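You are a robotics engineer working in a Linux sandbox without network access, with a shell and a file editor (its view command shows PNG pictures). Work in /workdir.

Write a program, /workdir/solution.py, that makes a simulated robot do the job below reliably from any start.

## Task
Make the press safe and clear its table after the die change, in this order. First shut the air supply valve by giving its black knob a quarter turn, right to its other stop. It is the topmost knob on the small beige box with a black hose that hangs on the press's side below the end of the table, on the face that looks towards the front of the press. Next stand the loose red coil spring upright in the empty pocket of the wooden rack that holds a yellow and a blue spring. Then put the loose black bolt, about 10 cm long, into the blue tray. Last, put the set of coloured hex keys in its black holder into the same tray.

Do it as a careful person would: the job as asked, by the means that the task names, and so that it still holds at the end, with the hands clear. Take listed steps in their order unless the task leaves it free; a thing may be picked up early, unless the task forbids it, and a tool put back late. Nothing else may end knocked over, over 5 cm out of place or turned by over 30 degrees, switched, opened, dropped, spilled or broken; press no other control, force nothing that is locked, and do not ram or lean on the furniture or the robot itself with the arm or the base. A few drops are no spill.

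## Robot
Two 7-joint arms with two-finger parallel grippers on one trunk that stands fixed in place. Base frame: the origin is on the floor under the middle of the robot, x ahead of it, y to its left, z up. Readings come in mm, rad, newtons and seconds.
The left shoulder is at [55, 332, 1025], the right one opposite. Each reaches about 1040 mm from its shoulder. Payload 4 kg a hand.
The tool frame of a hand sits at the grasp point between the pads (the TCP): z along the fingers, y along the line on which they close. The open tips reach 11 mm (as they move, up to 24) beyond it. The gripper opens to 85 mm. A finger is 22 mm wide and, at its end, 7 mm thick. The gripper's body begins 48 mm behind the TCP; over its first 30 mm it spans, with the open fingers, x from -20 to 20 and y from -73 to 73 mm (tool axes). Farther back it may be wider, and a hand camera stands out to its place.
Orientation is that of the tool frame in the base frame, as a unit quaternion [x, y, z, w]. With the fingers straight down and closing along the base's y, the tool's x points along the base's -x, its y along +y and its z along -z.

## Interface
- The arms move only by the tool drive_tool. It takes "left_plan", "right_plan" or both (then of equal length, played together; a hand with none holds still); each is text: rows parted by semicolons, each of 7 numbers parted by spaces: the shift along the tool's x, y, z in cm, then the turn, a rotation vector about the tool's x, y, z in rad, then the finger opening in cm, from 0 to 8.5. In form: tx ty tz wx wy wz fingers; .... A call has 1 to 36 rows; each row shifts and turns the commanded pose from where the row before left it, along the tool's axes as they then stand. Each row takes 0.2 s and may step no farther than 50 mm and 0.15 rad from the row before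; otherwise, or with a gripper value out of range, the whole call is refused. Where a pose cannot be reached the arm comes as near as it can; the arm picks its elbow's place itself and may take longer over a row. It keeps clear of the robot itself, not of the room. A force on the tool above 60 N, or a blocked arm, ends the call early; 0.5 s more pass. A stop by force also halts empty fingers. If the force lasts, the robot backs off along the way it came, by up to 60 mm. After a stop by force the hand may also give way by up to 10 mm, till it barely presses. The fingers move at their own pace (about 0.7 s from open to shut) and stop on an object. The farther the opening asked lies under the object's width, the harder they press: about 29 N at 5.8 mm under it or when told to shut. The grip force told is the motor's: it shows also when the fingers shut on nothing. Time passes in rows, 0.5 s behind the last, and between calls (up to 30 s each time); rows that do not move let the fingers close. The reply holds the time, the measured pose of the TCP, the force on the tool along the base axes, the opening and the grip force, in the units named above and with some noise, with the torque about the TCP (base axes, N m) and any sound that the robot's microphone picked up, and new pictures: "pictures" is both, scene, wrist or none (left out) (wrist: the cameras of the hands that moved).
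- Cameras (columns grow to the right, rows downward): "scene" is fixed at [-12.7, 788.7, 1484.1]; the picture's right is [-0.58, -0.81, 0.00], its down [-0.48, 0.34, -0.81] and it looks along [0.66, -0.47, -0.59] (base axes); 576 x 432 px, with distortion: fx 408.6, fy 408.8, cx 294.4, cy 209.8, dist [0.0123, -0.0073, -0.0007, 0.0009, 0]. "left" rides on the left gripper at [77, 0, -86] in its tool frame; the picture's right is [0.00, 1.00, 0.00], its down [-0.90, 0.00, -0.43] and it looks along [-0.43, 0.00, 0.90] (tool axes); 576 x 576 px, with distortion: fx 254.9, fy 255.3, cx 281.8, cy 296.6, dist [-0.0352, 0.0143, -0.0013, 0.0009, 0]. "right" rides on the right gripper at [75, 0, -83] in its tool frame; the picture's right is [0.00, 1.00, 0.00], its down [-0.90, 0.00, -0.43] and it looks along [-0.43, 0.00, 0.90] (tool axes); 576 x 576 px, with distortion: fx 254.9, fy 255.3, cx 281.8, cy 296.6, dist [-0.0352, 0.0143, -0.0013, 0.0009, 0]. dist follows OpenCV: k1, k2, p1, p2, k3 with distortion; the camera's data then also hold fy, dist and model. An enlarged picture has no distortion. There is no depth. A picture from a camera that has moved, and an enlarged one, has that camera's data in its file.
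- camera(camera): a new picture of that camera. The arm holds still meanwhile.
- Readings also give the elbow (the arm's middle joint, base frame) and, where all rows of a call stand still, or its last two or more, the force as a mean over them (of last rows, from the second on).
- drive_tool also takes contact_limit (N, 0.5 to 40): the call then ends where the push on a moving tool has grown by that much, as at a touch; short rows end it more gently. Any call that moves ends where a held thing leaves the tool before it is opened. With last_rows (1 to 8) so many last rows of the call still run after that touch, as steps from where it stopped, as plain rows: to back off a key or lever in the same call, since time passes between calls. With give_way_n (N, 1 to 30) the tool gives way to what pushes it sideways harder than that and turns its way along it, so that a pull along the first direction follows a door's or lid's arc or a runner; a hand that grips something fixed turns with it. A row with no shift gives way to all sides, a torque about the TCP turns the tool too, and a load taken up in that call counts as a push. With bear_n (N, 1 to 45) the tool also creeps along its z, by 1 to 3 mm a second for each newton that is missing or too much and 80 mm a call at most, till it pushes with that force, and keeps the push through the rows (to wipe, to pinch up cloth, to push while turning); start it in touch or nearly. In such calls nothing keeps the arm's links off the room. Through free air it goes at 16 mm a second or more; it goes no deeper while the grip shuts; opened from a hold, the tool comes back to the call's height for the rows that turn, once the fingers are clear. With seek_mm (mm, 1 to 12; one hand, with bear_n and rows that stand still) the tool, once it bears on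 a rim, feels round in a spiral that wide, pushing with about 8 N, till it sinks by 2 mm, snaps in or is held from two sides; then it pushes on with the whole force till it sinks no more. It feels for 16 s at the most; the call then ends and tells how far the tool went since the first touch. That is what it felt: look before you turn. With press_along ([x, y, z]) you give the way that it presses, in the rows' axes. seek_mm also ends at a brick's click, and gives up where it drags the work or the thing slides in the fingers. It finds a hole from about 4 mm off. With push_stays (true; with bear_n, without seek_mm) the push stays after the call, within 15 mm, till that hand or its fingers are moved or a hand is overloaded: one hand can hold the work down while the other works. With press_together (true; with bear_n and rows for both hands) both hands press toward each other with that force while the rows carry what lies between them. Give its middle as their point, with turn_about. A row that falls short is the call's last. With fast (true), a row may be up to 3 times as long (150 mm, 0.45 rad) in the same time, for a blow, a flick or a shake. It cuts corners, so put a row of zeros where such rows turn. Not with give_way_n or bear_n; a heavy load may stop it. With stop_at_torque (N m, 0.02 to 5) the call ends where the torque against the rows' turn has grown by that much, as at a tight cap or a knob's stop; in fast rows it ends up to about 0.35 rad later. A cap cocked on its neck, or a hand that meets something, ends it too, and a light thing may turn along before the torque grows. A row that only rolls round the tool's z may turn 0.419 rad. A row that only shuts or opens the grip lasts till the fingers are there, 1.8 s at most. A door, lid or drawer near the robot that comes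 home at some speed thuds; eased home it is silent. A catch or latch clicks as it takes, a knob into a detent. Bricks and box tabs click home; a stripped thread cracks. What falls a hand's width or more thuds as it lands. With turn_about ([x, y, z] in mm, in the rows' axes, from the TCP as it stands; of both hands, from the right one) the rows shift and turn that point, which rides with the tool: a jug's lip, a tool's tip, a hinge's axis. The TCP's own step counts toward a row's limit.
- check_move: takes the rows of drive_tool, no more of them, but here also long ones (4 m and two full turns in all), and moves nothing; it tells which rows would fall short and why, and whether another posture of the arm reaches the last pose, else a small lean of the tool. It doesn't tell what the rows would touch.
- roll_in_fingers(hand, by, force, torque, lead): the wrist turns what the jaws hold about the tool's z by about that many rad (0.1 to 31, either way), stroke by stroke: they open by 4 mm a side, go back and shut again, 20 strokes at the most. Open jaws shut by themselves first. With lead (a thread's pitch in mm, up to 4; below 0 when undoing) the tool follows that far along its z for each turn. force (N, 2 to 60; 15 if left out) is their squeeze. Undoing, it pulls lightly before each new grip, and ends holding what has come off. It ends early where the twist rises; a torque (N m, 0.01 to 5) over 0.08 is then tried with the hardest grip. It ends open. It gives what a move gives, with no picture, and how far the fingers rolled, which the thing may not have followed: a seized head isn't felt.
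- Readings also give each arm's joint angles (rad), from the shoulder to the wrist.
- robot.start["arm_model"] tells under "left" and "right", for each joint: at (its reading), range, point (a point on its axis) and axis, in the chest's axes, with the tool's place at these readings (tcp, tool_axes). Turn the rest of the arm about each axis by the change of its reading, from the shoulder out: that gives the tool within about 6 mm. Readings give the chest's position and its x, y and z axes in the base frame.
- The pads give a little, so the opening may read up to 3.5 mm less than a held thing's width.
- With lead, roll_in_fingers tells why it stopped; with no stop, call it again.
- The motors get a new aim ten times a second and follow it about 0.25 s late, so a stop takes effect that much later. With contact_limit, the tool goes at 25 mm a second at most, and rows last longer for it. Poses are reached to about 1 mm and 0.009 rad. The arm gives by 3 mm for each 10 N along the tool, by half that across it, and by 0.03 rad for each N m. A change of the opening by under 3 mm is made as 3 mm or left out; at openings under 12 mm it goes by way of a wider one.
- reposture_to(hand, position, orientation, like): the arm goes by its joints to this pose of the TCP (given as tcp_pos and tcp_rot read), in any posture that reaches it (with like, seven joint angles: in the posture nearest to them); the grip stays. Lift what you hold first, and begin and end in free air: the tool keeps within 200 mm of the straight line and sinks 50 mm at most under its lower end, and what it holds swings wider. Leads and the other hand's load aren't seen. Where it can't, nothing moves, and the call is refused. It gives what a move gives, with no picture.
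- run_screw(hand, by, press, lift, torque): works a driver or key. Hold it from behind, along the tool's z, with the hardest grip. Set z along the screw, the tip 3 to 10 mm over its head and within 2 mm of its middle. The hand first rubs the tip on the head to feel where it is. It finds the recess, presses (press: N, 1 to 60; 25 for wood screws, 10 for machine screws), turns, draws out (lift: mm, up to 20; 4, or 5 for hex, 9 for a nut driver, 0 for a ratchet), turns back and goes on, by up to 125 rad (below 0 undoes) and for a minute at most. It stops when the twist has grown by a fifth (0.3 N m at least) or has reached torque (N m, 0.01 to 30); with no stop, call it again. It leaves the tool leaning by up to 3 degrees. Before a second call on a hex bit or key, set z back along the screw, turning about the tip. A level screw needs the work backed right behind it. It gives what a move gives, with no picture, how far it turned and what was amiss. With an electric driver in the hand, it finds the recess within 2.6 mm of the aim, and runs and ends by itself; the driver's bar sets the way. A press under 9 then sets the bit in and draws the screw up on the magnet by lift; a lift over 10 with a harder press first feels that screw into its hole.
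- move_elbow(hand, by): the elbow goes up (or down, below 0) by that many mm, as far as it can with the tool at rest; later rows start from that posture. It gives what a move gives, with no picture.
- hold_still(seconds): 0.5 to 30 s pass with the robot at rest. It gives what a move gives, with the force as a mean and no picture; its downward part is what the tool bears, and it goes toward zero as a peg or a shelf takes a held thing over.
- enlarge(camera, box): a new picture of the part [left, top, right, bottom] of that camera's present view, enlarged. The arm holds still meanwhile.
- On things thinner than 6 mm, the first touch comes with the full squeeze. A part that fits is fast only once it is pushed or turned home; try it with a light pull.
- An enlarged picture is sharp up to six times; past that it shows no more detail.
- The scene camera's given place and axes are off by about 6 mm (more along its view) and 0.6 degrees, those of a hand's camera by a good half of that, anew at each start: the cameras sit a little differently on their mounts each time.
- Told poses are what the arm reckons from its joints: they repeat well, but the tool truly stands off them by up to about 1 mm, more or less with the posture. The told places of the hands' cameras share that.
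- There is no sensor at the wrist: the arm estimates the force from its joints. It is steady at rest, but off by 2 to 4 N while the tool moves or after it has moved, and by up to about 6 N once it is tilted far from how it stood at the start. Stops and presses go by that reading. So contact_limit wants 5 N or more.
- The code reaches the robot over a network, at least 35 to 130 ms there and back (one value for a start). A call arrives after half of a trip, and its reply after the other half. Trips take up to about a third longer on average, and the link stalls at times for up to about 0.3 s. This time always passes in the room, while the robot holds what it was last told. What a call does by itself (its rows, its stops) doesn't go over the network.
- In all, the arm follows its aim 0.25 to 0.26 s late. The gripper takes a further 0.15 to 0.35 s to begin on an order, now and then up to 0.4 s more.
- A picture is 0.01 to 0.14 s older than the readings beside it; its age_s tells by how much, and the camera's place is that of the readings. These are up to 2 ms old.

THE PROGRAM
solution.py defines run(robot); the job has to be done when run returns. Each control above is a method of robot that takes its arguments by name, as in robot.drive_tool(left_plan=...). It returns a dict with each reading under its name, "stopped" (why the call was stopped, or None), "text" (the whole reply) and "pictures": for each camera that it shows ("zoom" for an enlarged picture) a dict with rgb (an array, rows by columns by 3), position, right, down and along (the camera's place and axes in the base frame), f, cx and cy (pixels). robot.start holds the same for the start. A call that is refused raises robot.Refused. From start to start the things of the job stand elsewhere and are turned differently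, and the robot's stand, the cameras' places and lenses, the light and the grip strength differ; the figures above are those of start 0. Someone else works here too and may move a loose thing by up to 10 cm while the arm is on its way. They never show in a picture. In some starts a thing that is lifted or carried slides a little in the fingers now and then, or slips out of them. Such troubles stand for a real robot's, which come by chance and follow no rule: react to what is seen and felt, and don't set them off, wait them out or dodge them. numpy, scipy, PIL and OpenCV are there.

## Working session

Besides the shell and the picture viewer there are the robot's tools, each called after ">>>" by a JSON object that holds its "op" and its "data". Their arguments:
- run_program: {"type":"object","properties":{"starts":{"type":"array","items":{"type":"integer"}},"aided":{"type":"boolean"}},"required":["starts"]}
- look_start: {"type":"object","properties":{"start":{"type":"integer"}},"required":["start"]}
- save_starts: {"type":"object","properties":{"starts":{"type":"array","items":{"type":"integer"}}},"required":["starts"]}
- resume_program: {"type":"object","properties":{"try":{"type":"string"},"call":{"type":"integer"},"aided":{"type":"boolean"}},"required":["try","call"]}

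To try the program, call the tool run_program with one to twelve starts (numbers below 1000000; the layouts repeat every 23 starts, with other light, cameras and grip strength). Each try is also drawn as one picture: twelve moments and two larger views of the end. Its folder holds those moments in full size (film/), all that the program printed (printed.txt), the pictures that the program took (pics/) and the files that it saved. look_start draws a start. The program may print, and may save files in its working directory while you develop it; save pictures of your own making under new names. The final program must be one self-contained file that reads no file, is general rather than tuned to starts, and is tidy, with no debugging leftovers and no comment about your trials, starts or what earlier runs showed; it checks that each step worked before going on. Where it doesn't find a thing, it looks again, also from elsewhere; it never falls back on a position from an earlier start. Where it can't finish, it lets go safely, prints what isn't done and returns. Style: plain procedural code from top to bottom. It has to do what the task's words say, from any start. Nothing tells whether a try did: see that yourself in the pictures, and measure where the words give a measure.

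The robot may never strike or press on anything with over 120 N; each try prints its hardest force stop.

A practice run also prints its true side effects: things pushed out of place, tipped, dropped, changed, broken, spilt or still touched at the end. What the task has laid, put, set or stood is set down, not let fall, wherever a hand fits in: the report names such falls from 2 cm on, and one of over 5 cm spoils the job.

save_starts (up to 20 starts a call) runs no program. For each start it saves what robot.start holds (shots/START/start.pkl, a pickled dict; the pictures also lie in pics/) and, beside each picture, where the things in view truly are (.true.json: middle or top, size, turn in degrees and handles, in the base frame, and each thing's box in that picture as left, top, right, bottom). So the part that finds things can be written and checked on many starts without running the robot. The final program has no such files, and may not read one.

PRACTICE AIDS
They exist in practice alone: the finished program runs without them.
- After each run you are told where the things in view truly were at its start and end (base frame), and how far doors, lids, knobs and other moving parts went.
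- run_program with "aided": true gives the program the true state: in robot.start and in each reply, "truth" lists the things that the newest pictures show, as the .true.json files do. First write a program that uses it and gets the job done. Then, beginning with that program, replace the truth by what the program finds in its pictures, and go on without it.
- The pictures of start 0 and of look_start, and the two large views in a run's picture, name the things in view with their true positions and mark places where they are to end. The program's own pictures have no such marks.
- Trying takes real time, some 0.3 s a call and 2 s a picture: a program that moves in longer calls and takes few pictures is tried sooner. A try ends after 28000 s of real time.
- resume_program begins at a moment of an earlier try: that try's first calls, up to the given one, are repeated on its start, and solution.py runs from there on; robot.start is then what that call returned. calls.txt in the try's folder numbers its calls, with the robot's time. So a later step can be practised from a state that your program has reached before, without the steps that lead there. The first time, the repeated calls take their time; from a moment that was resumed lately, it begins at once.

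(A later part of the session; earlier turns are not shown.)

```bash
cd /workdir/dev; cat parts/p0_head.py parts/p1_motion.py
```

```text
"""Shut the press's air valve, rack the red spring, and put the bolt and the hex keys into the tray.

The hands' cameras find the press and the loose things by fitting their outlines to the pictures. Each step then plans
a move from what is seen, makes it, and looks again, until it is seen to be done. A thing that no hand can take into
the tray in one go is first set down or drawn nearer, or the tray is drawn nearer and slid back at the end.

Lengths are in mm. A pose is a 4 x 4 matrix in the robot's base frame. The press frame has its origin on the floor
under the valve's knob, x along the table away from its end, and y towards the front of the press.
"""
from functools import partial
from itertools import combinations, product
from types import SimpleNamespace

import cv2
import numpy as np
from scipy import ndimage, optimize
from scipy.spatial.transform import Rotation

# The robot: its links, how far from the shoulder the wrist may go, and the joint angles at which an idle arm waits.
HANDS = ("left", "right")
UPPER_ARM, FOREARM, WRIST_TO_TCP, STRETCH = 420.7, 314.4, 309.5, 729.0
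LOOKOUT = np.array([0, -0.35, 0, 1.69, 0, 1.02, 0])
# The face of the fingers' knuckles in the tool frame, and where on it the open fingers have their holes.
KNUCKLE_PLATE, KNUCKLE_HOLES = (19.5, 0, -60), ((24.04, -3.9), (29.67, 2.7))
# The robot's beam, column and mast, as boxes (x0, x1, y0, y1, z0, z1) in the base frame.
TRUNK = ((-220, 165, -465, 465, 660, 740), (-90, 90, -90, 90, 0, 660), (-170, -30, -70, 70, 740, 1700))

# The press, in the press frame: its table with the slots across it, the valve's knob, and boxes to keep clear of.
TABLE_Z, SLOTS, SLOT_WIDTH = 900.0, (225.4, 416.3, 600.0), 26.0
RACK_SPOT = (196.6, -310.0, TABLE_Z)
KNOB_Z, KNOB_RADIUS, BLADE_FRONT = 533.0, 21.0, 32.0
KNOB_OPEN, KNOB_SHUT = np.pi / 4, -np.pi / 4
FURNITURE = {
    "table": (24.5, 2500, -642, 198.7, 750, 900),
    "bed": (62, 2500, -640, 132, 0, 750),
    "studs": (100, 2500, -640, 200, 660, 750),
    "bracket": (-30, 20, 115, 165, 770, 850),
    "valve box": (-45, 62, -110, 0, 330, 590),
    "transformer": (-430, -60, -680, -130, 0, 710),
    "column": (50, 280, -950, -640, 0, 2500),
    "gusset": (90, 240, -660, -410, 1410, 1610),
    "crown": (90, 2500, -1000, -40, 1605, 3000),
    "slide": (155, 2500, -640, -55, 1475, 1610),
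    "switch panel": (-220, 95, -1000, -620, 1190, 1900),
    "clamp": (495, 700, -280, -220, 900, 975),
    "die": (650, 2500, -640, -85, 900, 2500),
    "step block": (401, 459, -114, -66, 900, 935),
    "slot nut": (518, 566, -552, -498, 900, 935),
    "control desk": (130, 600, 800, 960, 0, 730),
    "pedestal": (-750, -380, 380, 850, 0, 390),
    "conveyor": (-3000, -300, -2000, -1000, 0, 900),
}

# The sizes of the things on the table.
RACK_SIZE, POCKET_PITCH, POCKET_FLOOR = np.array([200.0, 82.0, 45.0]), 58.0, 11.5
SPRING_RADIUS, SPRING_LENGTH = 19.5, 90.0
BOLT_RADIUS, BOLT_LENGTH, HEAD_WIDTH, HEAD_HEIGHT = 8.0, 100.0, 42.0, 18.0
KEYS_SIZE = np.array([105.0, 36.0, 28.0])
TRAY_SIZE, TRAY_FLOOR = np.array([160.0, 220.0, 75.0]), 4.0
HEIGHTS = {"spring": SPRING_LENGTH, "bolt": BOLT_LENGTH, "keys": KEYS_SIZE[2],
           "tray": TRAY_SIZE[2], "rack": RACK_SIZE[2]}
# Ways of resting: tipped about which axis by how many degrees, the height of the middle, how often the thing looks
# the same in a whole turn, and how much that way is favoured. The odd ways are those of a thing that has fallen.
USUAL_RESTS = {"spring": [("y", 0, 45, 360, 0), ("y", 90, 18, 2, 0), ("y", 90, 12, 2, 0.03)],
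               "bolt": [("y", 0, 50, 4, 0)], "keys": [("y", 0, 14, 1, 0)],
               "rack": [("y", 0, 22.5, 1, 0)], "tray": [("y", 0, 37.5, 2, 0)]}
ODD_RESTS = {"spring": [("y", 25, 48, 1, -0.1), ("y", 48, 43, 1, -0.1), ("y", 70, 32, 1, -0.1)],
             "bolt": [("y", 99, 15.5, 1, 0), ("y", 90, 8, 1, 0.03), ("y", 65, 17, 1, 0.05)],
             "keys": [("x", 180, 14, 2, 0), ("x", 90, 18, 2, 0), ("x", 146, 9, 1, 0.03)]}

# Seeing: the layers into which a picture is split, and the contrast at which an edge counts half.
LAYERS, FAINT = ("light", "either", "steel", "red", "blue", "warm", "yellow", "rough"), 0.2
# The pitch of the search for a thing, and the lever by which its turn is reckoned.
SEARCH_STEPS = {"spring": (12, 40), "bolt": (8, 35), "keys": (7, 32), "rack": (18, 70), "tray": (24, 100)}
# The merit from which a match counts, and that from which no better one is sought.
EVIDENCE, CERTAIN = {"spring": 0.3, "bolt": 0.43, "keys": 0.42, "rack": 0.33, "tray": 0.32, "toppled": 0.3}, 0.58
# How far a thing must be off to count as moved, and how far it is likely to get when it falls.
MOVED, SCATTER = 10.0, 130.0
# Spots on the table (x, y in the press frame) to look at one after the other, and from how far.
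VANTAGES = ((270, -80, 430), (180, -300, 380), (220, 80, 380), (400, -100, 340), (150, -120, 330), (300, -450, 430))

# Handling: how far back from a grip the hand stops to look, how much it opens to let go, and its opening in a drag.
HOVER, NEAR, RELEASE, SPREAD = 130.0, 50.0, 16.0, 64.0
# How far (rad) the tray is tipped back while it is slid.
TRAY_TIP = 0.06
# The cost up to which a move counts as easy, and the most moves for one step.
EASY, ATTEMPTS = 7.5, 16
# Sideways steps with which the spring is offered to its pocket.
NUDGES = ((0, 0), (3, 3), (-3, -3), (3, -3), (-3, 3), (6, 0), (-6, 0), (0, 6), (0, -6))

state = SimpleNamespace()


class Trouble(Exception):
    """A step could not be done."""


# ---------------------------------------------------------------- geometry

def make_pose(position=(0, 0, 0), rotation=np.eye(3)):
    position, rotation = np.asarray(position, float), np.asarray(rotation, float)
    pose = np.zeros(np.broadcast_shapes(position.shape[:-1], rotation.shape[:-2]) + (4, 4))
    pose[..., :3, :3], pose[..., :3, 3], pose[..., 3, 3] = rotation, position, 1
    return pose


def twist(vectors):
    """The poses that turn by rotation vectors."""
    vectors = np.asarray(vectors, float)
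    return make_pose(rotation=Rotation.from_rotvec(vectors.reshape(-1, 3)).as_matrix().reshape(vectors.shape + (3,)))


def spin(axis, angle):
    """The poses that turn by angles (rad) about the axis x, y or z."""
    return twist(np.multiply.outer(angle, np.eye(3)["xyz".index(axis)]))


def turn(axis, angle):
    return spin(axis, angle)[..., :3, :3]


def shift(x=0.0, y=0.0, z=0.0):
    return make_pose(np.stack(np.broadcast_arrays(x, y, z), -1))


def at_height(pose, height):
    return shift(z=height - pose[2, 3]) @ pose


def apply(pose, points):
    return np.asarray(points, float) @ np.swapaxes(pose[..., :3, :3], -1, -2) + (
        pose[..., None, :3, 3] if pose.ndim > 2 else pose[:3, 3])


def grid(*axes):
    return [values.ravel() for values in np.meshgrid(*axes, indexing="ij")]


def unit(vector):
    return vector / np.linalg.norm(vector, axis=-1, keepdims=True)


def heading(pose):
    return np.arctan2(pose[..., 1, 0], pose[..., 0, 0])


def wrap(angle, period=2 * np.pi):
    return (angle + period / 2) % period - period / 2


def pointing(azimuth, tilt, roll=0.0):
    """The tool's axes with the fingers tilted from straight down towards an azimuth; unrolled, the camera is on top."""
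    return turn("z", azimuth) @ turn("y", np.pi - np.asarray(tilt)) @ turn("z", np.pi + np.asarray(roll))


def between(poses, step, swing):
    """Poses along the straight way through the given ones, the first left out."""
    way = []
    for a, b in zip(poses[:-1], poses[1:]):
        move, rotation = b[:3, 3] - a[:3, 3], Rotation.from_matrix(a[:3, :3].T @ b[:3, :3]).as_rotvec()
        count = max(1, int(np.ceil(max(np.linalg.norm(move) / step, np.linalg.norm(rotation) / swing))))
        share = np.arange(1, count + 1)[:, None] / count
        way.append(make_pose(a[:3, 3] + share * move, a[:3, :3]) @ twist(share * rotation))
    return np.concatenate(way)


# ---------------------------------------------------------------- shapes and clearance

def box(frame, limits, rounding=0.0):
    """A solid: its pose, its half sizes and the radius of its upright edges."""
    low, high = np.array(limits, float).reshape(3, 2).T
    return frame @ make_pose((low + high) / 2), (high - low) / 2, rounding


def post(frame, radius, z0, z1):
    return box(frame, (-radius, radius, -radius, radius, z0, z1), radius)


def furniture(name):
    return box(state.press, FURNITURE[name])


def thing_solids(name, pose):
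    """The solids of a loose thing, whose frame lies at the middle of its underside."""
    if name == "spring":
        return [post(pose, SPRING_RADIUS, 0, SPRING_LENGTH)]
    if name == "bolt":
        h = HEAD_WIDTH / 2
        return [post(pose, BOLT_RADIUS, 0, BOLT_LENGTH), box(pose, (-h, h, -h, h, 0, HEAD_HEIGHT))]
    if name == "keys":
        x, y, z = KEYS_SIZE
        return [box(pose, (-x / 2, x / 2, -y / 2, y / 2, 0, z))]
    if name == "rack":
        x, y, z = RACK_SIZE / (2, 2, 1)
        springs = [pose @ shift(k * POCKET_PITCH, 0, POCKET_FLOOR) for k in (0, 1)]
        return [box(pose, (-x, x, -y, y, 0, z))] + [post(at, SPRING_RADIUS + 2, 0, SPRING_LENGTH) for at in springs]
    x, y, z = TRAY_SIZE / (2, 2, 1)
    return [box(pose, limits) for limits in (
        (-x, -x + 9, -y, y, 0, z), (x - 9, x, -y, y, 0, z), (-x, x, -y, -y + 9, 0, z), (-x, x, y - 9, y, 0, z),
        (-x, x, -y, y, 0, TRAY_FLOOR))]


def room_solids(without=(), things=None):
    """Everything that a hand has to keep clear of, apart from the named things."""
    solids = [box(np.eye(4), limits) for limits in TRUNK]
    if state.press is not None:
        solids += [furniture(name) for name in FURNITURE if name not in without]
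    for name, pose in (state.things if things is None else things).items():
        if name not in without:
            solids += thing_solids(name, pose)
    return solids


def distance(points, solid):
    pose, half, rounding = solid
    x, y, z = np.moveaxis(np.abs((points - pose[:3, 3]) @ pose[:3, :3]) - half, -1, 0)
    x, y = x + rounding, y + rounding
    side = np.hypot(np.maximum(x, 0), np.maximum(y, 0)) + np.minimum(np.maximum(x, y), 0) - rounding
    return np.hypot(np.maximum(side, 0), np.maximum(z, 0)) + np.minimum(np.maximum(side, z), 0)


def clearance(centres, radii, solids, enough=80.0):
    """The least gap between each set of balls and the solids."""
    gaps = np.full(centres.shape[:-2], enough)
    middle = centres.mean(-2)
    extent = (np.linalg.norm(centres - middle[..., None, :], axis=-1) + radii).max(-1)
    for solid in solids:
        near = distance(middle, solid) - extent < gaps
        gaps[near] = np.minimum(gaps[near], (distance(centres[near], solid) - radii).min(-1))
    return gaps


def finger_tip(width):
    """How far the tips reach beyond the TCP at an opening."""
    return np.sqrt(57.15 ** 2 - (width / 2 - 5.1) ** 2) - 32.2


def hand_balls(width):
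    """Balls (x, y, z, radius) in the tool frame that fill the gripper with its camera."""
    inner, tip = width / 2, finger_tip(width)
    knuckle = np.array([np.interp(width, (0, 40, 85), (56, 62, 65)), np.interp(width, (0, 40, 85), (-68, -80, -92))])
    finger = [(x, inner + 3.5, tip - 3.5, 3.5) for x in (-8, 0, 8)]
    finger += [(x, inner + 6.5, tip - z, 6.5) for x in (-5, 5) for z in (13, 23, 33)]
    finger += [(x, inner + 8, tip - 45, 7) for x in (-13, 13)]
    finger += [(x, y, z, 8) for x in (-6, 6) for y, z in np.linspace((inner + 25, tip - 47), knuckle, 5)]
    finger += [(x, y, z, 7) for x in (-13, 13) for y, z in np.linspace((inner + 8, tip - 45), (13, -76), 4)[1:]]
    finger += [(0, 14, -68, 20), (0, 24, -84, 20)]
    balls = finger + [(x, -y, z, r) for x, y, z, r in finger]
    balls += [(x, y, -112, 14) for x, y in 25 * turn("z", np.arange(10) * np.pi / 5)[:, :2, 0]]
    balls += [(0, 0, z, 41) for z in (-135, -160, -190, -220)]
    balls += [(81, 0, -100, 22), (55, 0, -116, 9), (-44, 0, -97, 17), (-44, 0, -112, 17)]
    balls += [(x, y, -153, 15) for x in (45, 64) for y in (-34, -12, 12, 34)]
    return np.array(balls)


def thing_balls(name):
    """Balls that fill a loose thing, in its own frame."""
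    if name == "spring":
        return np.array([(0, 0, z, SPRING_RADIUS) for z in np.linspace(15, SPRING_LENGTH - 15, 5)]
                        + [(x, y, z, 5) for x, y in 14.5 * turn("z", np.arange(8) * np.pi / 4)[:, :2, 0]
                           for z in (5, SPRING_LENGTH - 5)])
    if name == "bolt":
        return np.array([(0, 0, z, BOLT_RADIUS) for z in np.linspace(20, BOLT_LENGTH - 9, 6)]
                        + [(x, y, 9, 9) for x, y in product((-14, 0, 14), repeat=2)])
    if name == "tray":
        x, y = TRAY_SIZE[:2] / 2 - 10
        rim = [(a, b) for a in np.linspace(-x, x, 9) for b in np.linspace(-y, y, 12) if abs(a) == x or abs(b) == y]
        return np.array([(a, b, z, r) for a, b in rim for z, r in ((25, 5), (65, 10))])
    return np.array([(x, y, z, 8) for x in np.linspace(-46, 46, 8) for y in (-11, 11) for z in (8, 20)])


def middle(name, pose):
    return pose[..., :3, 3] + pose[..., :3, 2] * HEIGHTS[name] / 2


def balls_gap(poses, balls, solids, enough=80.0):
    poses = np.reshape(poses, (-1, 4, 4))
    return clearance(apply(poses, balls[:, :3]), balls[:, 3], solids, enough)


# ---------------------------------------------------------------- the arms' kinematics

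def forward(hand, joints):
    """The tool poses, and the joints' points and axes, for rows of joint angles."""
    model = state.robot.start["arm_model"][hand]
    joints = np.atleast_2d(joints)
    frame = np.broadcast_to(state.chest, (len(joints), 4, 4))
    points, axes = [], []
    for point, axis, change in zip(np.array(model["point"]), unit(np.array(model["axis"])), (joints - model["at"]).T):
        points.append(frame[:, :3, :3] @ point + frame[:, :3, 3])
        axes.append(frame[:, :3, :3] @ axis)
        rotation = Rotation.from_rotvec(change[:, None] * axis).as_matrix()
        frame = frame @ make_pose(point - rotation @ point, rotation)
    tool = make_pose(model["tcp"], Rotation.from_matrix(np.transpose(model["tool_axes"])).as_matrix())
    return frame @ tool, np.stack(points, 1), np.stack(axes, 1)


def joint_range(hand):
    return np.array(state.robot.start["arm_model"][hand]["range"]).T


def shoulder(hand):
    points = state.robot.start["arm_model"][hand]["point"]
    return apply(state.chest, [points[0][0], points[0][1], points[1][2]])


def stretch(hand, poses):
    """How far the wrist is from the shoulder."""
    return np.linalg.norm(poses[..., :3, 3] - WRIST_TO_TCP * poses[..., :3, 2] - shoulder(hand), axis=-1)


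def converge(hand, joints, pose):
    """Move rows of joint angles to a pose by the least change. Gives the angles and what is left of the error."""
    low, high = joint_range(hand)
    for _ in range(12):
        tool, points, axes = forward(hand, joints)
        angle = Rotation.from_matrix(pose[:3, :3] @ np.swapaxes(tool[:, :3, :3], 1, 2)).as_rotvec()
        error = np.hstack([pose[:3, 3] - tool[:, :3, 3], 300 * angle])
        if np.abs(error).max() < 0.3:
            break
        slope = np.concatenate([np.cross(axes, tool[:, None, :3, 3] - points), 300 * axes], 2)
        damped = np.swapaxes(slope, 1, 2) @ slope + 50 * np.eye(6)
        change = (slope @ np.linalg.solve(damped, error[..., None]))[..., 0]
        joints = np.clip(joints + change / np.maximum(1, np.abs(change).max(1, keepdims=True) / 0.3), low, high)
    return joints, np.linalg.norm(error, axis=1)


def postures(hand, pose):
    """Joint angles that reach a pose, for several swings of the elbow and both bends of the wrist."""
    reach = pose[:3, 3] - WRIST_TO_TCP * pose[:3, 2] - shoulder(hand)
    length, side = np.linalg.norm(reach), 1 if hand == "left" else -1
    if not 260 < length < UPPER_ARM + FOREARM - 2:
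        return np.zeros((0, 7))
    along = reach / length
    across = unit(np.cross(along, (0, 0, 1)))
    bend = np.arccos((UPPER_ARM ** 2 + length ** 2 - FOREARM ** 2) / (2 * UPPER_ARM * length))
    found = []
    for swing in (0, -0.35, 0.35, -0.7, 0.7):
        outward = np.cos(swing) * np.cross(across, along) + np.sin(swing) * across
        upper = np.cos(bend) * along + np.sin(bend) * outward
        fore = unit(reach - UPPER_ARM * upper)
        hinge = unit(np.cross(upper, fore))
        a = np.column_stack([np.cross(hinge, upper), hinge, upper])
        b = np.column_stack([np.cross(hinge, fore), hinge, fore]).T @ pose[:3, :3] * (-1, -1, 1)
        for lean, flip in product((1, -1), repeat=2):
            angles = [[np.arctan2(s * m[1, 2], s * m[0, 2]), s * np.arccos(np.clip(m[2, 2], -1, 1)),
                       np.arctan2(s * m[2, 1], -s * m[2, 0])] for m, s in ((a, lean), (b, flip))]
            found.append(np.r_[angles[0], np.arccos(upper @ fore), angles[1]] * (-side, 1, side, 1, side, 1, side))
    low, high = joint_range(hand)
    found = np.array([q for q in found if np.all((q > low) & (q < high)) and abs(q[0]) < 2.2]).reshape(-1, 7)
    if not len(found):
        return found
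    found, error = converge(hand, found, pose)
    return found[error < 1]


def follow(hand, joints, poses):
    """The joint angles on the straight way through the poses for each first posture, and the worst miss of each."""
    tracks, misses = [np.atleast_2d(joints)], 0
    for pose in between(poses, 40, 0.15):
        joints, error = converge(hand, tracks[-1], pose)
        tracks.append(joints)
        misses = np.maximum(misses, error)
    return np.stack(tracks, 1), misses


def arm_balls(points):
    """The centres and radii of balls that fill the links, given the joints' points."""
    upper = np.linspace(points[:, 1], points[:, 3], 7, axis=1)[:, 2:]
    fore = np.linspace(points[:, 3], points[:, 5], 6, axis=1)[:, 1:]
    wrist = (0.7 * points[:, 5] + 0.3 * points[:, 6])[:, None]
    return np.concatenate([upper, fore, wrist], 1), np.array([55, 55, 55, 58, 66, 58, 50, 50, 50, 56, 48.0])


def other_hand(hand):
    return HANDS[1 - HANDS.index(hand)]


def other_arm(hand):
    """The solids of the other arm as it stands."""
    other = other_hand(hand)
    tool, points, _ = forward(other, joints_of(other))
    centres, radii = arm_balls(points)
    solids = [post(make_pose(centre), radius, -radius, radius) for centre, radius in zip(centres[0], radii)]
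    return solids + [box(tool[0], (-60, 100, -76, 76, -260, 25)), post(make_pose(shoulder(other)), 65, -290, 65)]


def arm_gap(hand, joints, solids, balls=None):
    """The least gap to the solids for rows of joint angles: of the links, and of balls that ride with the tool."""
    tool, points, _ = forward(hand, joints)
    gaps = clearance(*arm_balls(points), solids)
    return gaps if balls is None else np.minimum(gaps, balls_gap(tool, balls, solids))


def best_posture(hand, poses, solids, joints=None):
    """A posture for the first pose from which the arm can follow them all with its links clear, or None."""
    joints = postures(hand, poses[0]) if joints is None else np.atleast_2d(joints)
    if not len(joints):
        return None
    tracks, misses = follow(hand, joints, poses)
    low, high = joint_range(hand)
    spare = np.minimum(tracks - low, high - tracks).min((1, 2))
    gaps = arm_gap(hand, tracks.reshape(-1, 7), solids).reshape(len(joints), -1).min(1)
    cost = (0.3 * np.linalg.norm(joints - joints_of(hand), axis=1) + np.abs(np.diff(tracks, axis=1)).max(2).sum(1)
            + 0.5 * np.abs(joints[:, 2]) - 6 * np.minimum(spare, 0.3) - gaps / 25)
    cost[(misses > 2) | (gaps < 12) | (spare < 0.03)] = np.inf
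    return joints[np.argmin(cost)] if np.isfinite(cost.min()) else None


def route(hand, goal, solids, balls):
    """Joint angles that lead from the present posture to the goal, bent round the solids, or None."""
    start, (low, high) = joints_of(hand), joint_range(hand)
    wanted = min(45, arm_gap(hand, [start, goal], solids, balls).min() - 3)
    best, shares = np.linspace(start, goal, 4), np.linspace(0, 1, 9)[1:, None]
    for spread in (0, 0.2, 0.5, 0.4, 0.3, 0.2, 0.6, 0.4, 0.3, 0.2, 0.1, 0.8, 0.5, 0.3, 0.2, 0.1):
        trials = np.repeat(best[None], 40 if spread else 1, 0)
        bends = state.random.normal(size=(len(trials) - 1, 1, 7))
        bends = bends + 0.6 * state.random.normal(size=(len(trials) - 1, 2, 7))
        trials[1:, 1:3] = np.clip(trials[1:, 1:3] + spread * bends, low + 0.05, high - 0.05)
        steps = np.diff(trials, axis=1)
        samples = trials[:, :-1, None] + shares * steps[:, :, None]
        gaps = arm_gap(hand, samples.reshape(-1, 7), solids, balls).reshape(len(trials), -1)
        lack = np.maximum(wanted - gaps, 0)
        choice = np.argmin(lack.sum(1) + 10 * np.linalg.norm(steps, axis=2).sum(1))
        best = trials[choice]
        if not lack[choice].any():
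            break
    if lack[choice].max() > wanted / 2 and lack[choice].max() > 2:
        return None
    return best if spread else best[[0, -1]]


# ---------------------------------------------------------------- moving

def call(control, **arguments):
    """Use a control of the robot and keep its readings."""
    reply = getattr(state.robot, control)(**arguments)
    state.reading.update({key: value for key, value in reply.items() if key.startswith(HANDS)})
    return reply


def tool_pose(hand):
    return make_pose(state.reading[hand + "_tcp_pos"], Rotation.from_quat(state.reading[hand + "_tcp_rot"]).as_matrix())


def joints_of(hand):
    return np.array(state.reading[hand + "_joint angles"], float)


def opening(hand):
    return state.reading[hand + "_width"]


def drive(hand, poses, width=None, step=40.0, swing=0.12, origin=None, **options):
    """Move the tool straight through the poses, by so much a row. Gives the reason for an early stop, or None.
    The origin is the pose last asked for, where a load may have kept the tool from getting there."""
    if width is not None:
        state.width[hand] = float(np.clip(width, 0, 85))
    origin = tool_pose(hand) if origin is None else origin
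    way = np.concatenate([[origin], between([origin, *poses], step, swing)])
    moves = np.linalg.inv(way[:-1]) @ way[1:]
    rows = np.column_stack([moves[:, :3, 3] / 10, Rotation.from_matrix(moves[:, :3, :3]).as_rotvec(),
                            np.full(len(moves), state.width[hand] / 10)])
    for first in range(0, len(rows), 36):
        plan = "; ".join(" ".join(f"{value:.4f}" for value in row) for row in rows[first:first + 36])
        reply = call("drive_tool", **{hand + "_plan": plan}, **options)
        if reply["stopped"]:
            return reply["stopped"]
    return None


def set_fingers(hand, width):
    """Open or shut the fingers where the hand stands. Gives the opening that they come to."""
    drive(hand, [tool_pose(hand)], width)
    return opening(hand)


def travel(hand, goal, balls=None):
    """Take the arm through free air to a posture."""
    balls = hand_balls(opening(hand)) if balls is None else balls
    for _ in range(4):
        way = route(hand, goal, room_solids() + other_arm(hand), balls)
        if way is None:
            continue
        hops = [q for a, b in zip(way[:-1], way[1:])
                for q in np.linspace(a, b, 2 + int(np.abs((b - a) * (1.5, 1.5, 1, 1, 1, 1, 0.5)).max() / 0.9))[1:]]
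        try:
            for joints, pose in zip(hops, forward(hand, hops)[0]):
                if call("reposture_to", hand=hand, position=pose[:3, 3].tolist(), like=joints.tolist(),
                        orientation=Rotation.from_matrix(pose[:3, :3]).as_quat().tolist())["stopped"]:
                    raise Trouble(f"the {hand} arm was stopped on its way")
            return
        except state.robot.Refused:
            continue
    raise Trouble(f"the {hand} arm found no clear way")


def park(hand):
    if np.abs(joints_of(hand) - LOOKOUT).max() > 0.1:
        travel(hand, LOOKOUT)


def bring(hand, joints, width):
    """Park the other hand, set this one's fingers and take it to a posture."""
    park(other_hand(hand))
    state.busy = hand
    if abs(opening(hand) - width) > 2:
        set_fingers(hand, width)
    travel(hand, joints)


def begin(robot):
    """Set up what the program keeps track of."""
    start = robot.start
    state.robot, state.random = robot, np.random.default_rng(0)
    state.reading = {key: value for key, value in start.items() if key.startswith(HANDS)}
    state.chest = make_pose(start["chest position"], np.transpose(start["chest axes"]))
    state.width = {hand: min(opening(hand), 85.0) for hand in HANDS}
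    state.mount = {hand: np.eye(4) for hand in HANDS}
    state.busy = None         # the hand that is at work
    state.press = None        # the press frame
    state.things = {}         # the poses of the things on the table
    state.fallen = {}         # where things were let go or lost, till they are seen upright again
    state.tray_home = None    # the tray's pose before it was drawn nearer
    state.tried = []          # tool poses that are better not used again in this step
    state.tolerated = EASY    # the cost up to which a move is made without an easier way being sought
```

```bash
cd /workdir/dev; cat parts/p2a_core.py parts/p2b_find.py
```

```text
# ---------------------------------------------------------------- outlines

def oblong(x, y, corner=0.0):
    """The corners of a rectangle with these half sizes, anticlockwise; rounded ones are given by three points."""
    angles = np.radians([a + 90 * k for k in range(4) for a in ((0, 45, 90) if corner else (45,))])
    signs = np.repeat([(1, 1), (-1, 1), (-1, -1), (1, -1)], 3 if corner else 1, 0)
    return signs * (x - corner, y - corner) + corner * turn("z", angles)[:, :2, 0]


def circle(radius):
    return radius * turn("z", np.arange(12) * np.pi / 6)[:, :2, 0]


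def raised(ring, z):
    return np.column_stack([ring, np.full(len(ring), z)])


def edges(starts, ends, left, right, layer, weight, spacing):
    """Rows of samples along edges: place, stride, the normals of the faces to the left and right, layer and weight."""
    rows = []
    for a, b, first, second in zip(starts, ends, *np.broadcast_arrays(left, right, starts)[:2]):
        count = max(1, round(np.linalg.norm(b - a) / spacing))
        rows += [np.r_[a + (b - a) * (k + 0.5) / count, (b - a) / count, first, second, LAYERS.index(layer), weight]
                 for k in range(count)]
    return np.array(rows)


def patch(ring, z, layer, weight=1.0, spacing=12.0):
    """The outline of a level patch that is stronger in a layer than its surroundings (weaker, for a weight below 0)."""
    corners = raised(ring, z)
    return edges(corners, np.roll(corners, -1, 0), (0, 0, 1), (0, 0, 0), layer, weight, spacing)


def prism(ring, z0, z1, layer, weight=1.0, spacing=12.0, top=None):
    """The outline of an upright body, from whichever side it is seen."""
    low, high = raised(ring, z0), raised(ring if top is None else top, z1)
    next_low, next_high = np.roll(low, -1, 0), np.roll(high, -1, 0)
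    sides = np.cross(next_low - low, high - low)
    return np.vstack([edges(high, next_high, (0, 0, 1), sides, layer, weight, spacing),
                      edges(next_low, low, (0, 0, -1), sides, layer, weight, spacing),
                      edges(next_low, next_high, sides, np.roll(sides, -1, 0), layer, weight, spacing)])


def bar(ring, z0, z1, layer):
    """The outline of a bar along x that is packed between others, so that only its top and its ends show."""
    low, high, ends = raised(ring, z0), raised(ring, z1), np.outer((0, -1, 0, 1), (1, 0, 0))
    return np.vstack([edges(high, np.roll(high, -1, 0), (0, 0, 1), ends, layer, 1, 6),
                      edges(low[[2, 0]], low[[1, 3]], (0, 0, 0), ends[1::2], layer, 1, 6)])


def placed(pose, outline):
    vectors = outline[:, 3:12].reshape(-1, 3) @ pose[:3, :3].T
    return np.hstack([apply(pose, outline[:, :3]), vectors.reshape(-1, 9), outline[:, 12:]])


# ---------------------------------------------------------------- pictures

def colour_layers(rgb):
    """How light, and how much of each telling colour, every pixel is."""
    logs = np.log(cv2.GaussianBlur(rgb.astype(np.float32), (0, 0), 0.6) + 6)
    a, b = logs[..., 0] - logs[..., 1], logs[..., 2] - logs[..., 1]
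    red, blue = np.clip([(a + b / 2 - 0.2) / 0.5, (b - a - 0.4) / 0.55], 0, 1)
    warm, yellow = np.clip([(a - b + 0.1) / 0.5, (-b - 1.5 * a - 0.2) / 0.3], 0, 1)
    light = 1.5 * logs.mean(2)
    steel = light + 3 * np.clip(b - a, -0.1, 0.4)
    return np.array([light, light, steel, red, blue, warm * (1 - red), yellow], np.float32)


def roughness(light, plain):
    """How many sharp edges there are round each pixel, within the part of a picture that should be plain."""
    slope = np.hypot(*np.gradient(light))
    grain = np.median(slope[plain]) if plain.any() else 0
    return cv2.GaussianBlur(np.clip((slope - 2.5 * grain) / 0.12, 0, 1) * plain, (0, 0), 1.0).astype(np.float32)


def project(view, points):
    """The pixels and the depths of points in the camera's frame."""
    depth = np.maximum(points[..., 2], 1)
    return points[..., :2] / depth[..., None] * view.focal + view.centre, depth


def rays(view, pixels):
    """The points at unit depth in the camera's frame that show at these pixels."""
    return np.concatenate([(pixels - view.centre) / view.focal, np.ones(pixels.shape[:-1] + (1,))], -1)


def make_view(hand, picture):
    """A picture with its camera, its layers, and for each pixel the depth up to which the sight is clear."""
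    focal = np.array([picture["f"], picture.get("fy", picture["f"])])
    centre = np.array([picture["cx"], picture["cy"]])
    lens = np.vstack([np.column_stack([np.diag(focal), centre]), (0, 0, 1)])
    rgb = cv2.undistort(picture["rgb"], lens, np.array(picture.get("dist", np.zeros(5)), float))
    axes = np.transpose([picture[axis] for axis in ("right", "down", "along")])
    camera = make_pose(picture["position"], axes) @ state.mount[hand]
    view = SimpleNamespace(hand=hand, tool=tool_pose(hand), camera=camera, focal=focal, centre=centre, rgb=rgb,
                           layers=colour_layers(rgb), clear=np.full(rgb.shape[:2], 1e5, np.float32), benefit=0.12)
    balls = hand_balls(opening(hand))
    surface = unit(np.array([corner for corner in product((-1, 0, 1), repeat=3) if any(corner)]))
    for *place, radius in balls[(balls[:, 0] < 30) & (balls[:, 2] > -100)]:
        pixels, _ = project(view, apply(np.linalg.inv(camera) @ view.tool, place + radius * surface))
        cv2.fillConvexPoly(view.clear, cv2.convexHull(pixels.clip(-3000, 3000).astype(np.int32)), 0)
    return view


def look(hand):
    return make_view(hand, call("camera", camera=hand)["pictures"][hand])


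def behind(view, solids):
    """The view with what lies behind these solids marked as hidden."""
    rows, columns = view.clear.shape
    sight = rays(view, np.dstack(np.meshgrid(np.arange(1, columns, 3), np.arange(1, rows, 3))))
    clear = view.clear.copy()
    for pose, half, _ in solids:
        eye = np.linalg.inv(pose) @ view.camera
        crossings = (np.stack([-half, half]) - eye[:3, 3])[:, None, None] / (sight @ eye[:3, :3].T + 1e-9)
        enter, leave = crossings.min(0).max(-1), crossings.max(0).min(-1)
        depth = np.where((enter < leave) & (enter > 0), enter + 4, 1e5).astype(np.float32)
        clear = np.minimum(clear, cv2.resize(depth, (columns, rows), interpolation=cv2.INTER_NEAREST))
    return SimpleNamespace(**{**vars(view), "clear": clear})


def covered(view, solids):
    """The pixels at which one of these solids is in sight."""
    return behind(view, solids).clear < view.clear


def agreement(view, outline, poses, reach):
    """For each pose: how well the picture shows the outline's edges that are in sight, and what share of them is.
    The two sides of an edge are compared at reach (mm) from it."""
    seen = np.linalg.inv(view.camera) @ poses.reshape(-1, 4, 4)
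    rows, columns = view.clear.shape
    blur = 0.5 * reach * view.focal[0] / np.median(np.linalg.norm(seen[:, :3, 3], axis=1))
    layers = np.vstack([cv2.GaussianBlur(layer, (0, 0), blur) if blur > 0.7 else layer for layer in view.layers])
    point, stride, left, right, layer, weight = np.split(outline, (3, 6, 9, 12, 13), 1)
    results = []
    for part in np.array_split(seen, 1 + len(seen) * len(outline) // 400000):
        eye = np.linalg.inv(part)[:, :3, 3]
        side = 1 * (eye @ left.T > np.sum(left * point, 1)) - (eye @ right.T > np.sum(right * point, 1))
        pixel, depth = project(view, apply(part, point))
        along = project(view, apply(part, point + stride / 10))[0] - pixel
        length = np.hypot(along[..., 0], along[..., 1]) + 1e-9
        step = along[..., ::-1] * (1, -1) * (np.maximum(reach * view.focal[0] / depth, 1.2) / length)[..., None]
        probes = np.clip([pixel + step, pixel - step], 0, (columns - 1, rows - 1)) + layer * (0, rows)
        inner, outer = (cv2.remap(layers, probe, None, cv2.INTER_LINEAR) for probe in probes.astype(np.float32))
        contrast = (inner - outer) * side * np.sign(weight.T)
        contrast = np.where(layer.T == LAYERS.index("either"), np.abs(contrast), contrast)
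        visible = cv2.remap(view.clear, pixel.astype(np.float32), None, cv2.INTER_NEAREST) > depth
        share = np.abs(side * weight.T) * length * depth
        share *= visible / (share.sum(1, keepdims=True) + 1e-9)
        quality = np.sum(share * contrast / (np.abs(contrast) + FAINT), 1) / (share.sum(1) + 1e-9)
        results.append([quality, share.sum(1)])
    return np.hstack(results).reshape(2, *poses.shape[:-2])


def merit(views, outline, poses, reach):
    """One figure for the agreement in all views, in which hidden edges get some benefit of the doubt."""
    results = [(*agreement(view, outline, poses, reach), view.benefit) for view in views]
    return np.mean([quality * share + benefit * (1 - share) for quality, share, benefit in results], 0)


def fit(views, outline, poses, freedom, reach, finest=0.8):
    """The pose, at or near one of those given, in which the outline agrees best with the views. Freedom tells how
    far it may shift along and turn about its own axes, for each mm of the search."""
    scores, kept = merit(views, outline[::1 + len(outline) // 70], poses, reach), []
    while len(kept) < 10 and np.isfinite(scores.max()):
        kept.append(poses[np.argmax(scores)])
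        scores[np.linalg.norm((poses - kept[-1])[:, :3] * (40, 40, 40, 1), axis=(1, 2)) < 2.5 * reach] = -np.inf
    poses = np.array(kept)
    while reach > finest / 5:
        steps = state.random.normal(size=(len(poses), 40 + 200 // len(poses), 6)) * freedom * 0.6 * reach
        steps[:, 0] = 0
        trials = poses[:, None] @ make_pose(steps[..., :3]) @ twist(steps[..., 3:])
        scores = merit(views, outline, trials, max(reach, finest))
        order = np.argsort(-scores.max(1))[:10 if reach > 3 * finest else 3 if reach > finest else 1]
        poses, reach = trials[order, scores[order].argmax(1)], 0.72 * reach
    return poses[0]


def place_error(view):
    """How the camera is shifted on its mount, going by the four holes in the knuckles of the open fingers."""
    holes = np.vstack([patch(circle(1.05) + (side * y, z), 0, "light", -1)
                       for side in (1, -1) for y, z in KNUCKLE_HOLES])
    plate = view.tool @ make_pose(KNUCKLE_PLATE, [(0, 0, 1), (1, 0, 0), (0, 1, 0)])
    view = SimpleNamespace(**{**vars(view), "clear": np.full_like(view.clear, 1e5), "benefit": 0.4})
    found = fit([view], holes, plate @ shift(*grid(*[np.arange(-12, 12.1, 0.8)] * 3)), (1, 1, 1, 0, 0, 0), 1.0, 0.3)
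    return make_pose((plate - found)[:3, 3] @ view.camera[:3, :3] * (agreement(view, holes, found, 0.4)[0] > 0.4))


def aim_error(views):
    """How the camera is turned on its mount, from views between which it only turned about itself."""
    sift, pairs = cv2.SIFT_create(contrastThreshold=0.01), []
    marks, looks = zip(*[sift.detectAndCompute(view.rgb, np.uint8(ndimage.minimum_filter(view.clear, 15) > 0))
                         for view in views])
    for a, b in combinations(range(len(views)), 2):
        pixels = [(marks[a][best.queryIdx].pt, marks[b][best.trainIdx].pt)
                  for best, second in cv2.BFMatcher().knnMatch(looks[a], looks[b], k=2)
                  if best.distance < 0.75 * second.distance]
        points = 900 * unit(rays(views[a], np.reshape(pixels, (-1, 2, 2))))
        pairs.append((views[a].camera, points[:, 0], views[b].camera, points[:, 1]))
    knuckles = make_pose(apply(np.linalg.inv(views[0].camera) @ views[0].tool, KNUCKLE_PLATE))

    def error(vector):
        return knuckles @ twist(vector) @ np.linalg.inv(knuckles)

    def misses(vector):
        gaps = [apply(a @ error(vector), p) - apply(b @ error(vector), q) for a, p, b, q in pairs]
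        return np.r_[100 * vector, np.concatenate(gaps).ravel()]

    return error(optimize.least_squares(misses, np.zeros(3), loss="cauchy", f_scale=2, x_scale=0.01).x)


def glance(view, vector):
    """A new view, with the camera turned about itself from the given one."""
    drive(view.hand, [view.camera @ twist(vector) @ np.linalg.inv(view.camera) @ view.tool])
    return look(view.hand)


def calibrate(hand):
    """Find how a hand's camera sits on its mount. Gives the two sideways views that were taken for that."""
    first = look(hand)
    state.mount[hand] = place_error(first)
    first.camera = first.camera @ state.mount[hand]
    views = [glance(first, (0, pan, 0.4)) for pan in (0.3, -0.3)]
    error = aim_error([first, *views])
    state.mount[hand] = state.mount[hand] @ error
    for view in views:
        view.camera = view.camera @ error
    return views


# ---------------------------------------------------------------- finding things

def thing_outline(name):
    """The edges by which a loose thing is known, in its own frame."""
    if name == "spring":
        return prism(circle(SPRING_RADIUS - 0.5), 2, SPRING_LENGTH - 1, "red", 1, 6)
    if name == "bolt":
        shank = prism(circle(BOLT_RADIUS - 0.5), HEAD_HEIGHT, BOLT_LENGTH - 8, "steel", -1, 7)
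        return np.vstack([prism(oblong(20.5, 20.5), 0, 16, "steel", -1, 6), shank[shank[:, 5] > 0],
                          patch(circle(BOLT_RADIUS), BOLT_LENGTH - 2, "light", 1.5, 6)])
    if name == "keys":
        bars = [bar(oblong(length / 2, width / 2) + (length / 2 - 46.5, y), 13, 26.5, layer)
                for length, width, y, layer in ((81, 10, -8.8, "warm"), (71, 5, -1, "blue"), (64, 6, 4.5, "light"))]
        return np.vstack([prism(oblong(51, 19.5), 0, KEYS_SIZE[2], "steel", -0.5, 9), *bars])
    if name == "rack":
        springs = [placed(shift(k * POCKET_PITCH), prism(circle(SPRING_RADIUS + 1), 50, 99, layer, 0.5 + 0.5 * k, 12))
                   for k, layer in enumerate(("blue", "yellow"))]
        pockets = [patch(oblong(22.5, 22.5) + (k * POCKET_PITCH, 0), RACK_SIZE[2], "light", -1, 9) for k in (-1, 0, 1)]
        return np.vstack([prism(oblong(99, 40), 0, RACK_SIZE[2], "warm", 1, 10, oblong(93.5, 41)), *springs, *pockets])
    return prism(oblong(76, 104, 5), 0, TRAY_SIZE[2], "blue", 1, 12, oblong(83.5, 113.5, 14.5))


def toppled_outline(name):
    """The edges by which the bolt or the keys are known when they do not show their usual face."""
    if name == "bolt":
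        return np.vstack([prism(circle(BOLT_RADIUS + 1.5), HEAD_HEIGHT, BOLT_LENGTH + 1, "rough", 1, 7),
                          prism(circle(BOLT_RADIUS), HEAD_HEIGHT, BOLT_LENGTH, "either", 0.5, 7),
                          prism(oblong(HEAD_WIDTH / 2, HEAD_WIDTH / 2), 0, HEAD_HEIGHT, "steel", -0.6, 8)])
    x, y, z = KEYS_SIZE / (2, 2, 1)
    return np.vstack([prism(oblong(x + 2, y + 2), -2, z + 2, "rough", 1, 9), prism(oblong(x, y), 0, z, "steel", -1, 9)])


def table_outline():
    """The slots and the rim of the press's table, in the press frame."""
    end, _, back, front = FURNITURE["table"][:4]
    slot = oblong(SLOT_WIDTH / 2, (front - back) / 2)
    slots = [patch(slot + (x, (front + back) / 2), TABLE_Z, "light", -1, 25) for x in SLOTS]
    rim = raised([(SLOTS[-1], front), (end, front), (end, back), (SLOTS[-1], back)], TABLE_Z)
    return np.vstack([*slots, edges(rim[:-1], rim[1:], (0, 0, 1), (0, 0, 0), "either", 1.5, 12)])


def rests(name, ways):
    """For ways of resting: the thing's pose on a level frame, and the points of it that are then sunk in a slot."""
    for axis, angle, height, alike, favour in ways:
        pose = shift(z=height) @ spin(axis, np.radians(angle)) @ shift(z=-HEIGHTS[name] / 2)
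        balls = thing_balls(name) if angle else np.zeros((0, 4))
        centres = apply(pose, balls[:, :3])
        yield SimpleNamespace(pose=pose, alike=alike, favour=favour, sunk=centres[centres[:, 2] < balls[:, 3] - 4.5])


def ground(name, view, pitch):
    """A grid of the places in or near a view on which a thing could rest."""
    x, y, z = grid(np.arange(200, 1500, pitch), np.arange(-1100, 1100, pitch), [TABLE_Z])
    places = np.column_stack([x, y, z])
    pixels, depth = project(view, apply(np.linalg.inv(view.camera), places))
    places = places[(depth > 30) & (np.abs(pixels - view.centre).max(1) < (1.2 + 12 * pitch / depth) * view.focal[0])]
    if state.press is not None:
        places = places[distance(places, box(state.press, (24, 640, -642, 198, 0, 1000))) < 10]
    if name in ("spring", "bolt", "keys") and "tray" in state.things:
        places[distance(places, thing_solids("tray", state.things["tray"])[-1]) < 1, 2] += TRAY_FLOOR
    if name == "spring" and "rack" in state.things:
        places[distance(places, post(pocket(state.things), 20, -50, 0)) < 0, 2] += POCKET_FLOOR
    return places


def search(name, view, ways, toppled, near=None):
    """For each way of resting: the merit of a thing's likeliest poses, which look alike, and those poses.
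    They are sought close to a given pose; else everywhere, or round the place of its fall if it has toppled."""
    (pitch, lever), found = SEARCH_STEPS[name], []
    for rest in rests(name, ways):
        if near is None:
            places = ground(name, view, pitch)
            places = places[np.linalg.norm(places - state.fallen[name], axis=1) < SCATTER] if toppled else places
            period = 2 * np.pi / rest.alike
            yaws = np.linspace(0, period, int(period * lever / pitch) + 1, endpoint=False)
            frames = make_pose(places[:, None], turn("z", yaws)).reshape(-1, 4, 4)
        else:
            frames = near @ np.linalg.inv(rest.pose) @ shift(*grid(*[(-pitch / 2, 0, pitch / 2)] * 2))
            frames = frames[(frames[:, 2, 2] > 0.999) & (frames[:, 2, 3] > TABLE_Z - 1)]
        if len(rest.sunk):
            across = apply(np.linalg.inv(state.press) @ frames, rest.sunk)[..., :1] - SLOTS
            frames = frames[np.abs(across).min(-1).max(-1) < 10]
        if len(frames):
            outline = placed(rest.pose, toppled_outline(name) if toppled else thing_outline(name))
            frame = fit([view], outline, frames, (1, 1, 0, 0, 0, 1 / lever), 0.55 * pitch, 1.0)
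            poses = frame @ spin("z", np.arange(rest.alike) * 2 * np.pi / rest.alike) @ rest.pose
            found.append((merit([view], outline, frame, 1.5) + rest.favour, poses))
    return found


def view_for(name, view, toppled):
    """The view with all marked as hidden that hides a thing, or that it would not stand out against.
    Within the tray, steel is also told from its ground by being less blue."""
    view = SimpleNamespace(**{**vars(view), "layers": view.layers.copy()})
    if "tray" in state.things:
        x, y, z = TRAY_SIZE / (2, 2, 1)
        inside = covered(view, [box(state.things["tray"], (-x - 5, x + 5, -y - 5, y + 5, 0, z))])
        view.layers[LAYERS.index("steel")] += 4 * inside * view.layers[LAYERS.index("blue")]
    skipped = [name, *(riders(state.things) if name == "tray" else ())]
    others = {other: thing_solids(other, pose) for other, pose in state.things.items() if other not in skipped}
    if name != "bolt" and not toppled:
        return behind(view, sum(others.values(), []))
    top, half = state.press @ shift(z=TABLE_Z), SLOT_WIDTH / 2
    dark = others.pop("keys", []) + [furniture(part) for part in ("clamp", "step block", "slot nut")]
    dark += [box(top, (x - half, x + half, -642, 199, -3, -3)) for x in SLOTS]
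    if toppled:
        dark += others.pop("tray", [])[:4] + sum(others.values(), [])
    plain = ~covered(view, [(pose, size + 3, 0) for pose, size, _ in dark])
    view = behind(view, sum(others.values(), []))
    if toppled:
        plain = ndimage.minimum_filter(plain & covered(view, [box(top, (30, 640, -636, 193, -1, 0))]), 5)
        view.layers = np.concatenate([view.layers, [roughness(view.layers[0], plain)]])
    view.clear *= plain
    return view


def locate(name, view, guess=None):
    """The pose of a loose thing in a view, or None. The nearer to where it is expected, the less evidence it takes."""
    rounds = [(USUAL_RESTS[name], False, EVIDENCE[name], CERTAIN)]
    if name == "spring" and name in state.fallen:
        rounds = [(USUAL_RESTS[name] + ODD_RESTS[name], False, EVIDENCE[name], 0.8)]
    elif name in state.fallen:
        rounds.append((ODD_RESTS[name], True, EVIDENCE["toppled"], CERTAIN))
        if guess is not None and guess[2, 2] < 0.99:
            rounds.insert(0, (ODD_RESTS[name], True, 0.5, CERTAIN))
    for ways, toppled, least, enough in rounds:
        masked, found = view_for(name, view, toppled), [(least, None)]
        if guess is not None:
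            found += [(score + 0.07, poses) for score, poses in search(name, masked, ways, toppled, guess)]
        if found[-1][0] < enough:
            for score, poses in search(name, masked, ways, toppled):
                off = 0 if guess is None else np.linalg.norm(middle(name, poses[0]) - middle(name, guess))
                found.append((score - max(off - SCATTER, 0) / 2500, poses))
        _, poses = max(found, key=lambda item: item[0])
        if poses is not None:
            return poses[0 if guess is None else np.argmin(np.linalg.norm(poses - guess, axis=(1, 2)))]
    return None


def find_press(views):
    """The press frame, or None. The rack shows where the table is; the table's slots and rim then give its pose."""
    outline = placed(np.linalg.inv(shift(*RACK_SPOT)), table_outline())
    for view in views:
        rack = locate("rack", view)
        if rack is not None:
            x, y, yaw = grid(np.arange(-90, 91, 15), np.arange(-120, 121, 15), np.radians(np.arange(-30, 31, 2)))
            found = fit(views, outline, rack @ shift(x, y) @ spin("z", yaw), (1, 1, 0, 0, 0, 1 / 400), 10, 2.0)
            if max(merit([view], outline, found, 3) for view in views) > 0.4:
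                return found @ np.linalg.inv(shift(*RACK_SPOT))
    return None


def find_knob(view, guess):
    """The frame at the foot of the valve's knob, with the press's axes, and the angle of its pointer; or None."""
    face = spin("x", -np.pi / 2)
    plate = np.vstack([patch(oblong(40.8, 12.2) + (0.3, 55.7), 0, "light", 1, 6),
                       patch(circle(KNOB_RADIUS), 2, "light", -1, 6)])
    pointer = patch(oblong(1, 9) - (0, 11.5), BLADE_FRONT, "light", 1, 2)
    offsets = shift(*grid(*[np.arange(-30, 31, 5)] * 3))
    foot = fit([view], plate, guess @ face @ offsets, (1, 1, 1, 0, 0, 0), 3.5, 0.8)
    turns = spin("z", np.radians(np.arange(-70, 71, 3)))
    knob = fit([view], pointer, foot @ turns, (0.3, 0.3, 0, 0, 0, 0.05), 1.2, 0.5)
    if min(merit([view], plate, foot, 1), merit([view], pointer, knob, 1)) < 0.3:
        return None
    return foot @ np.linalg.inv(face), -heading(np.linalg.inv(foot) @ knob)
```

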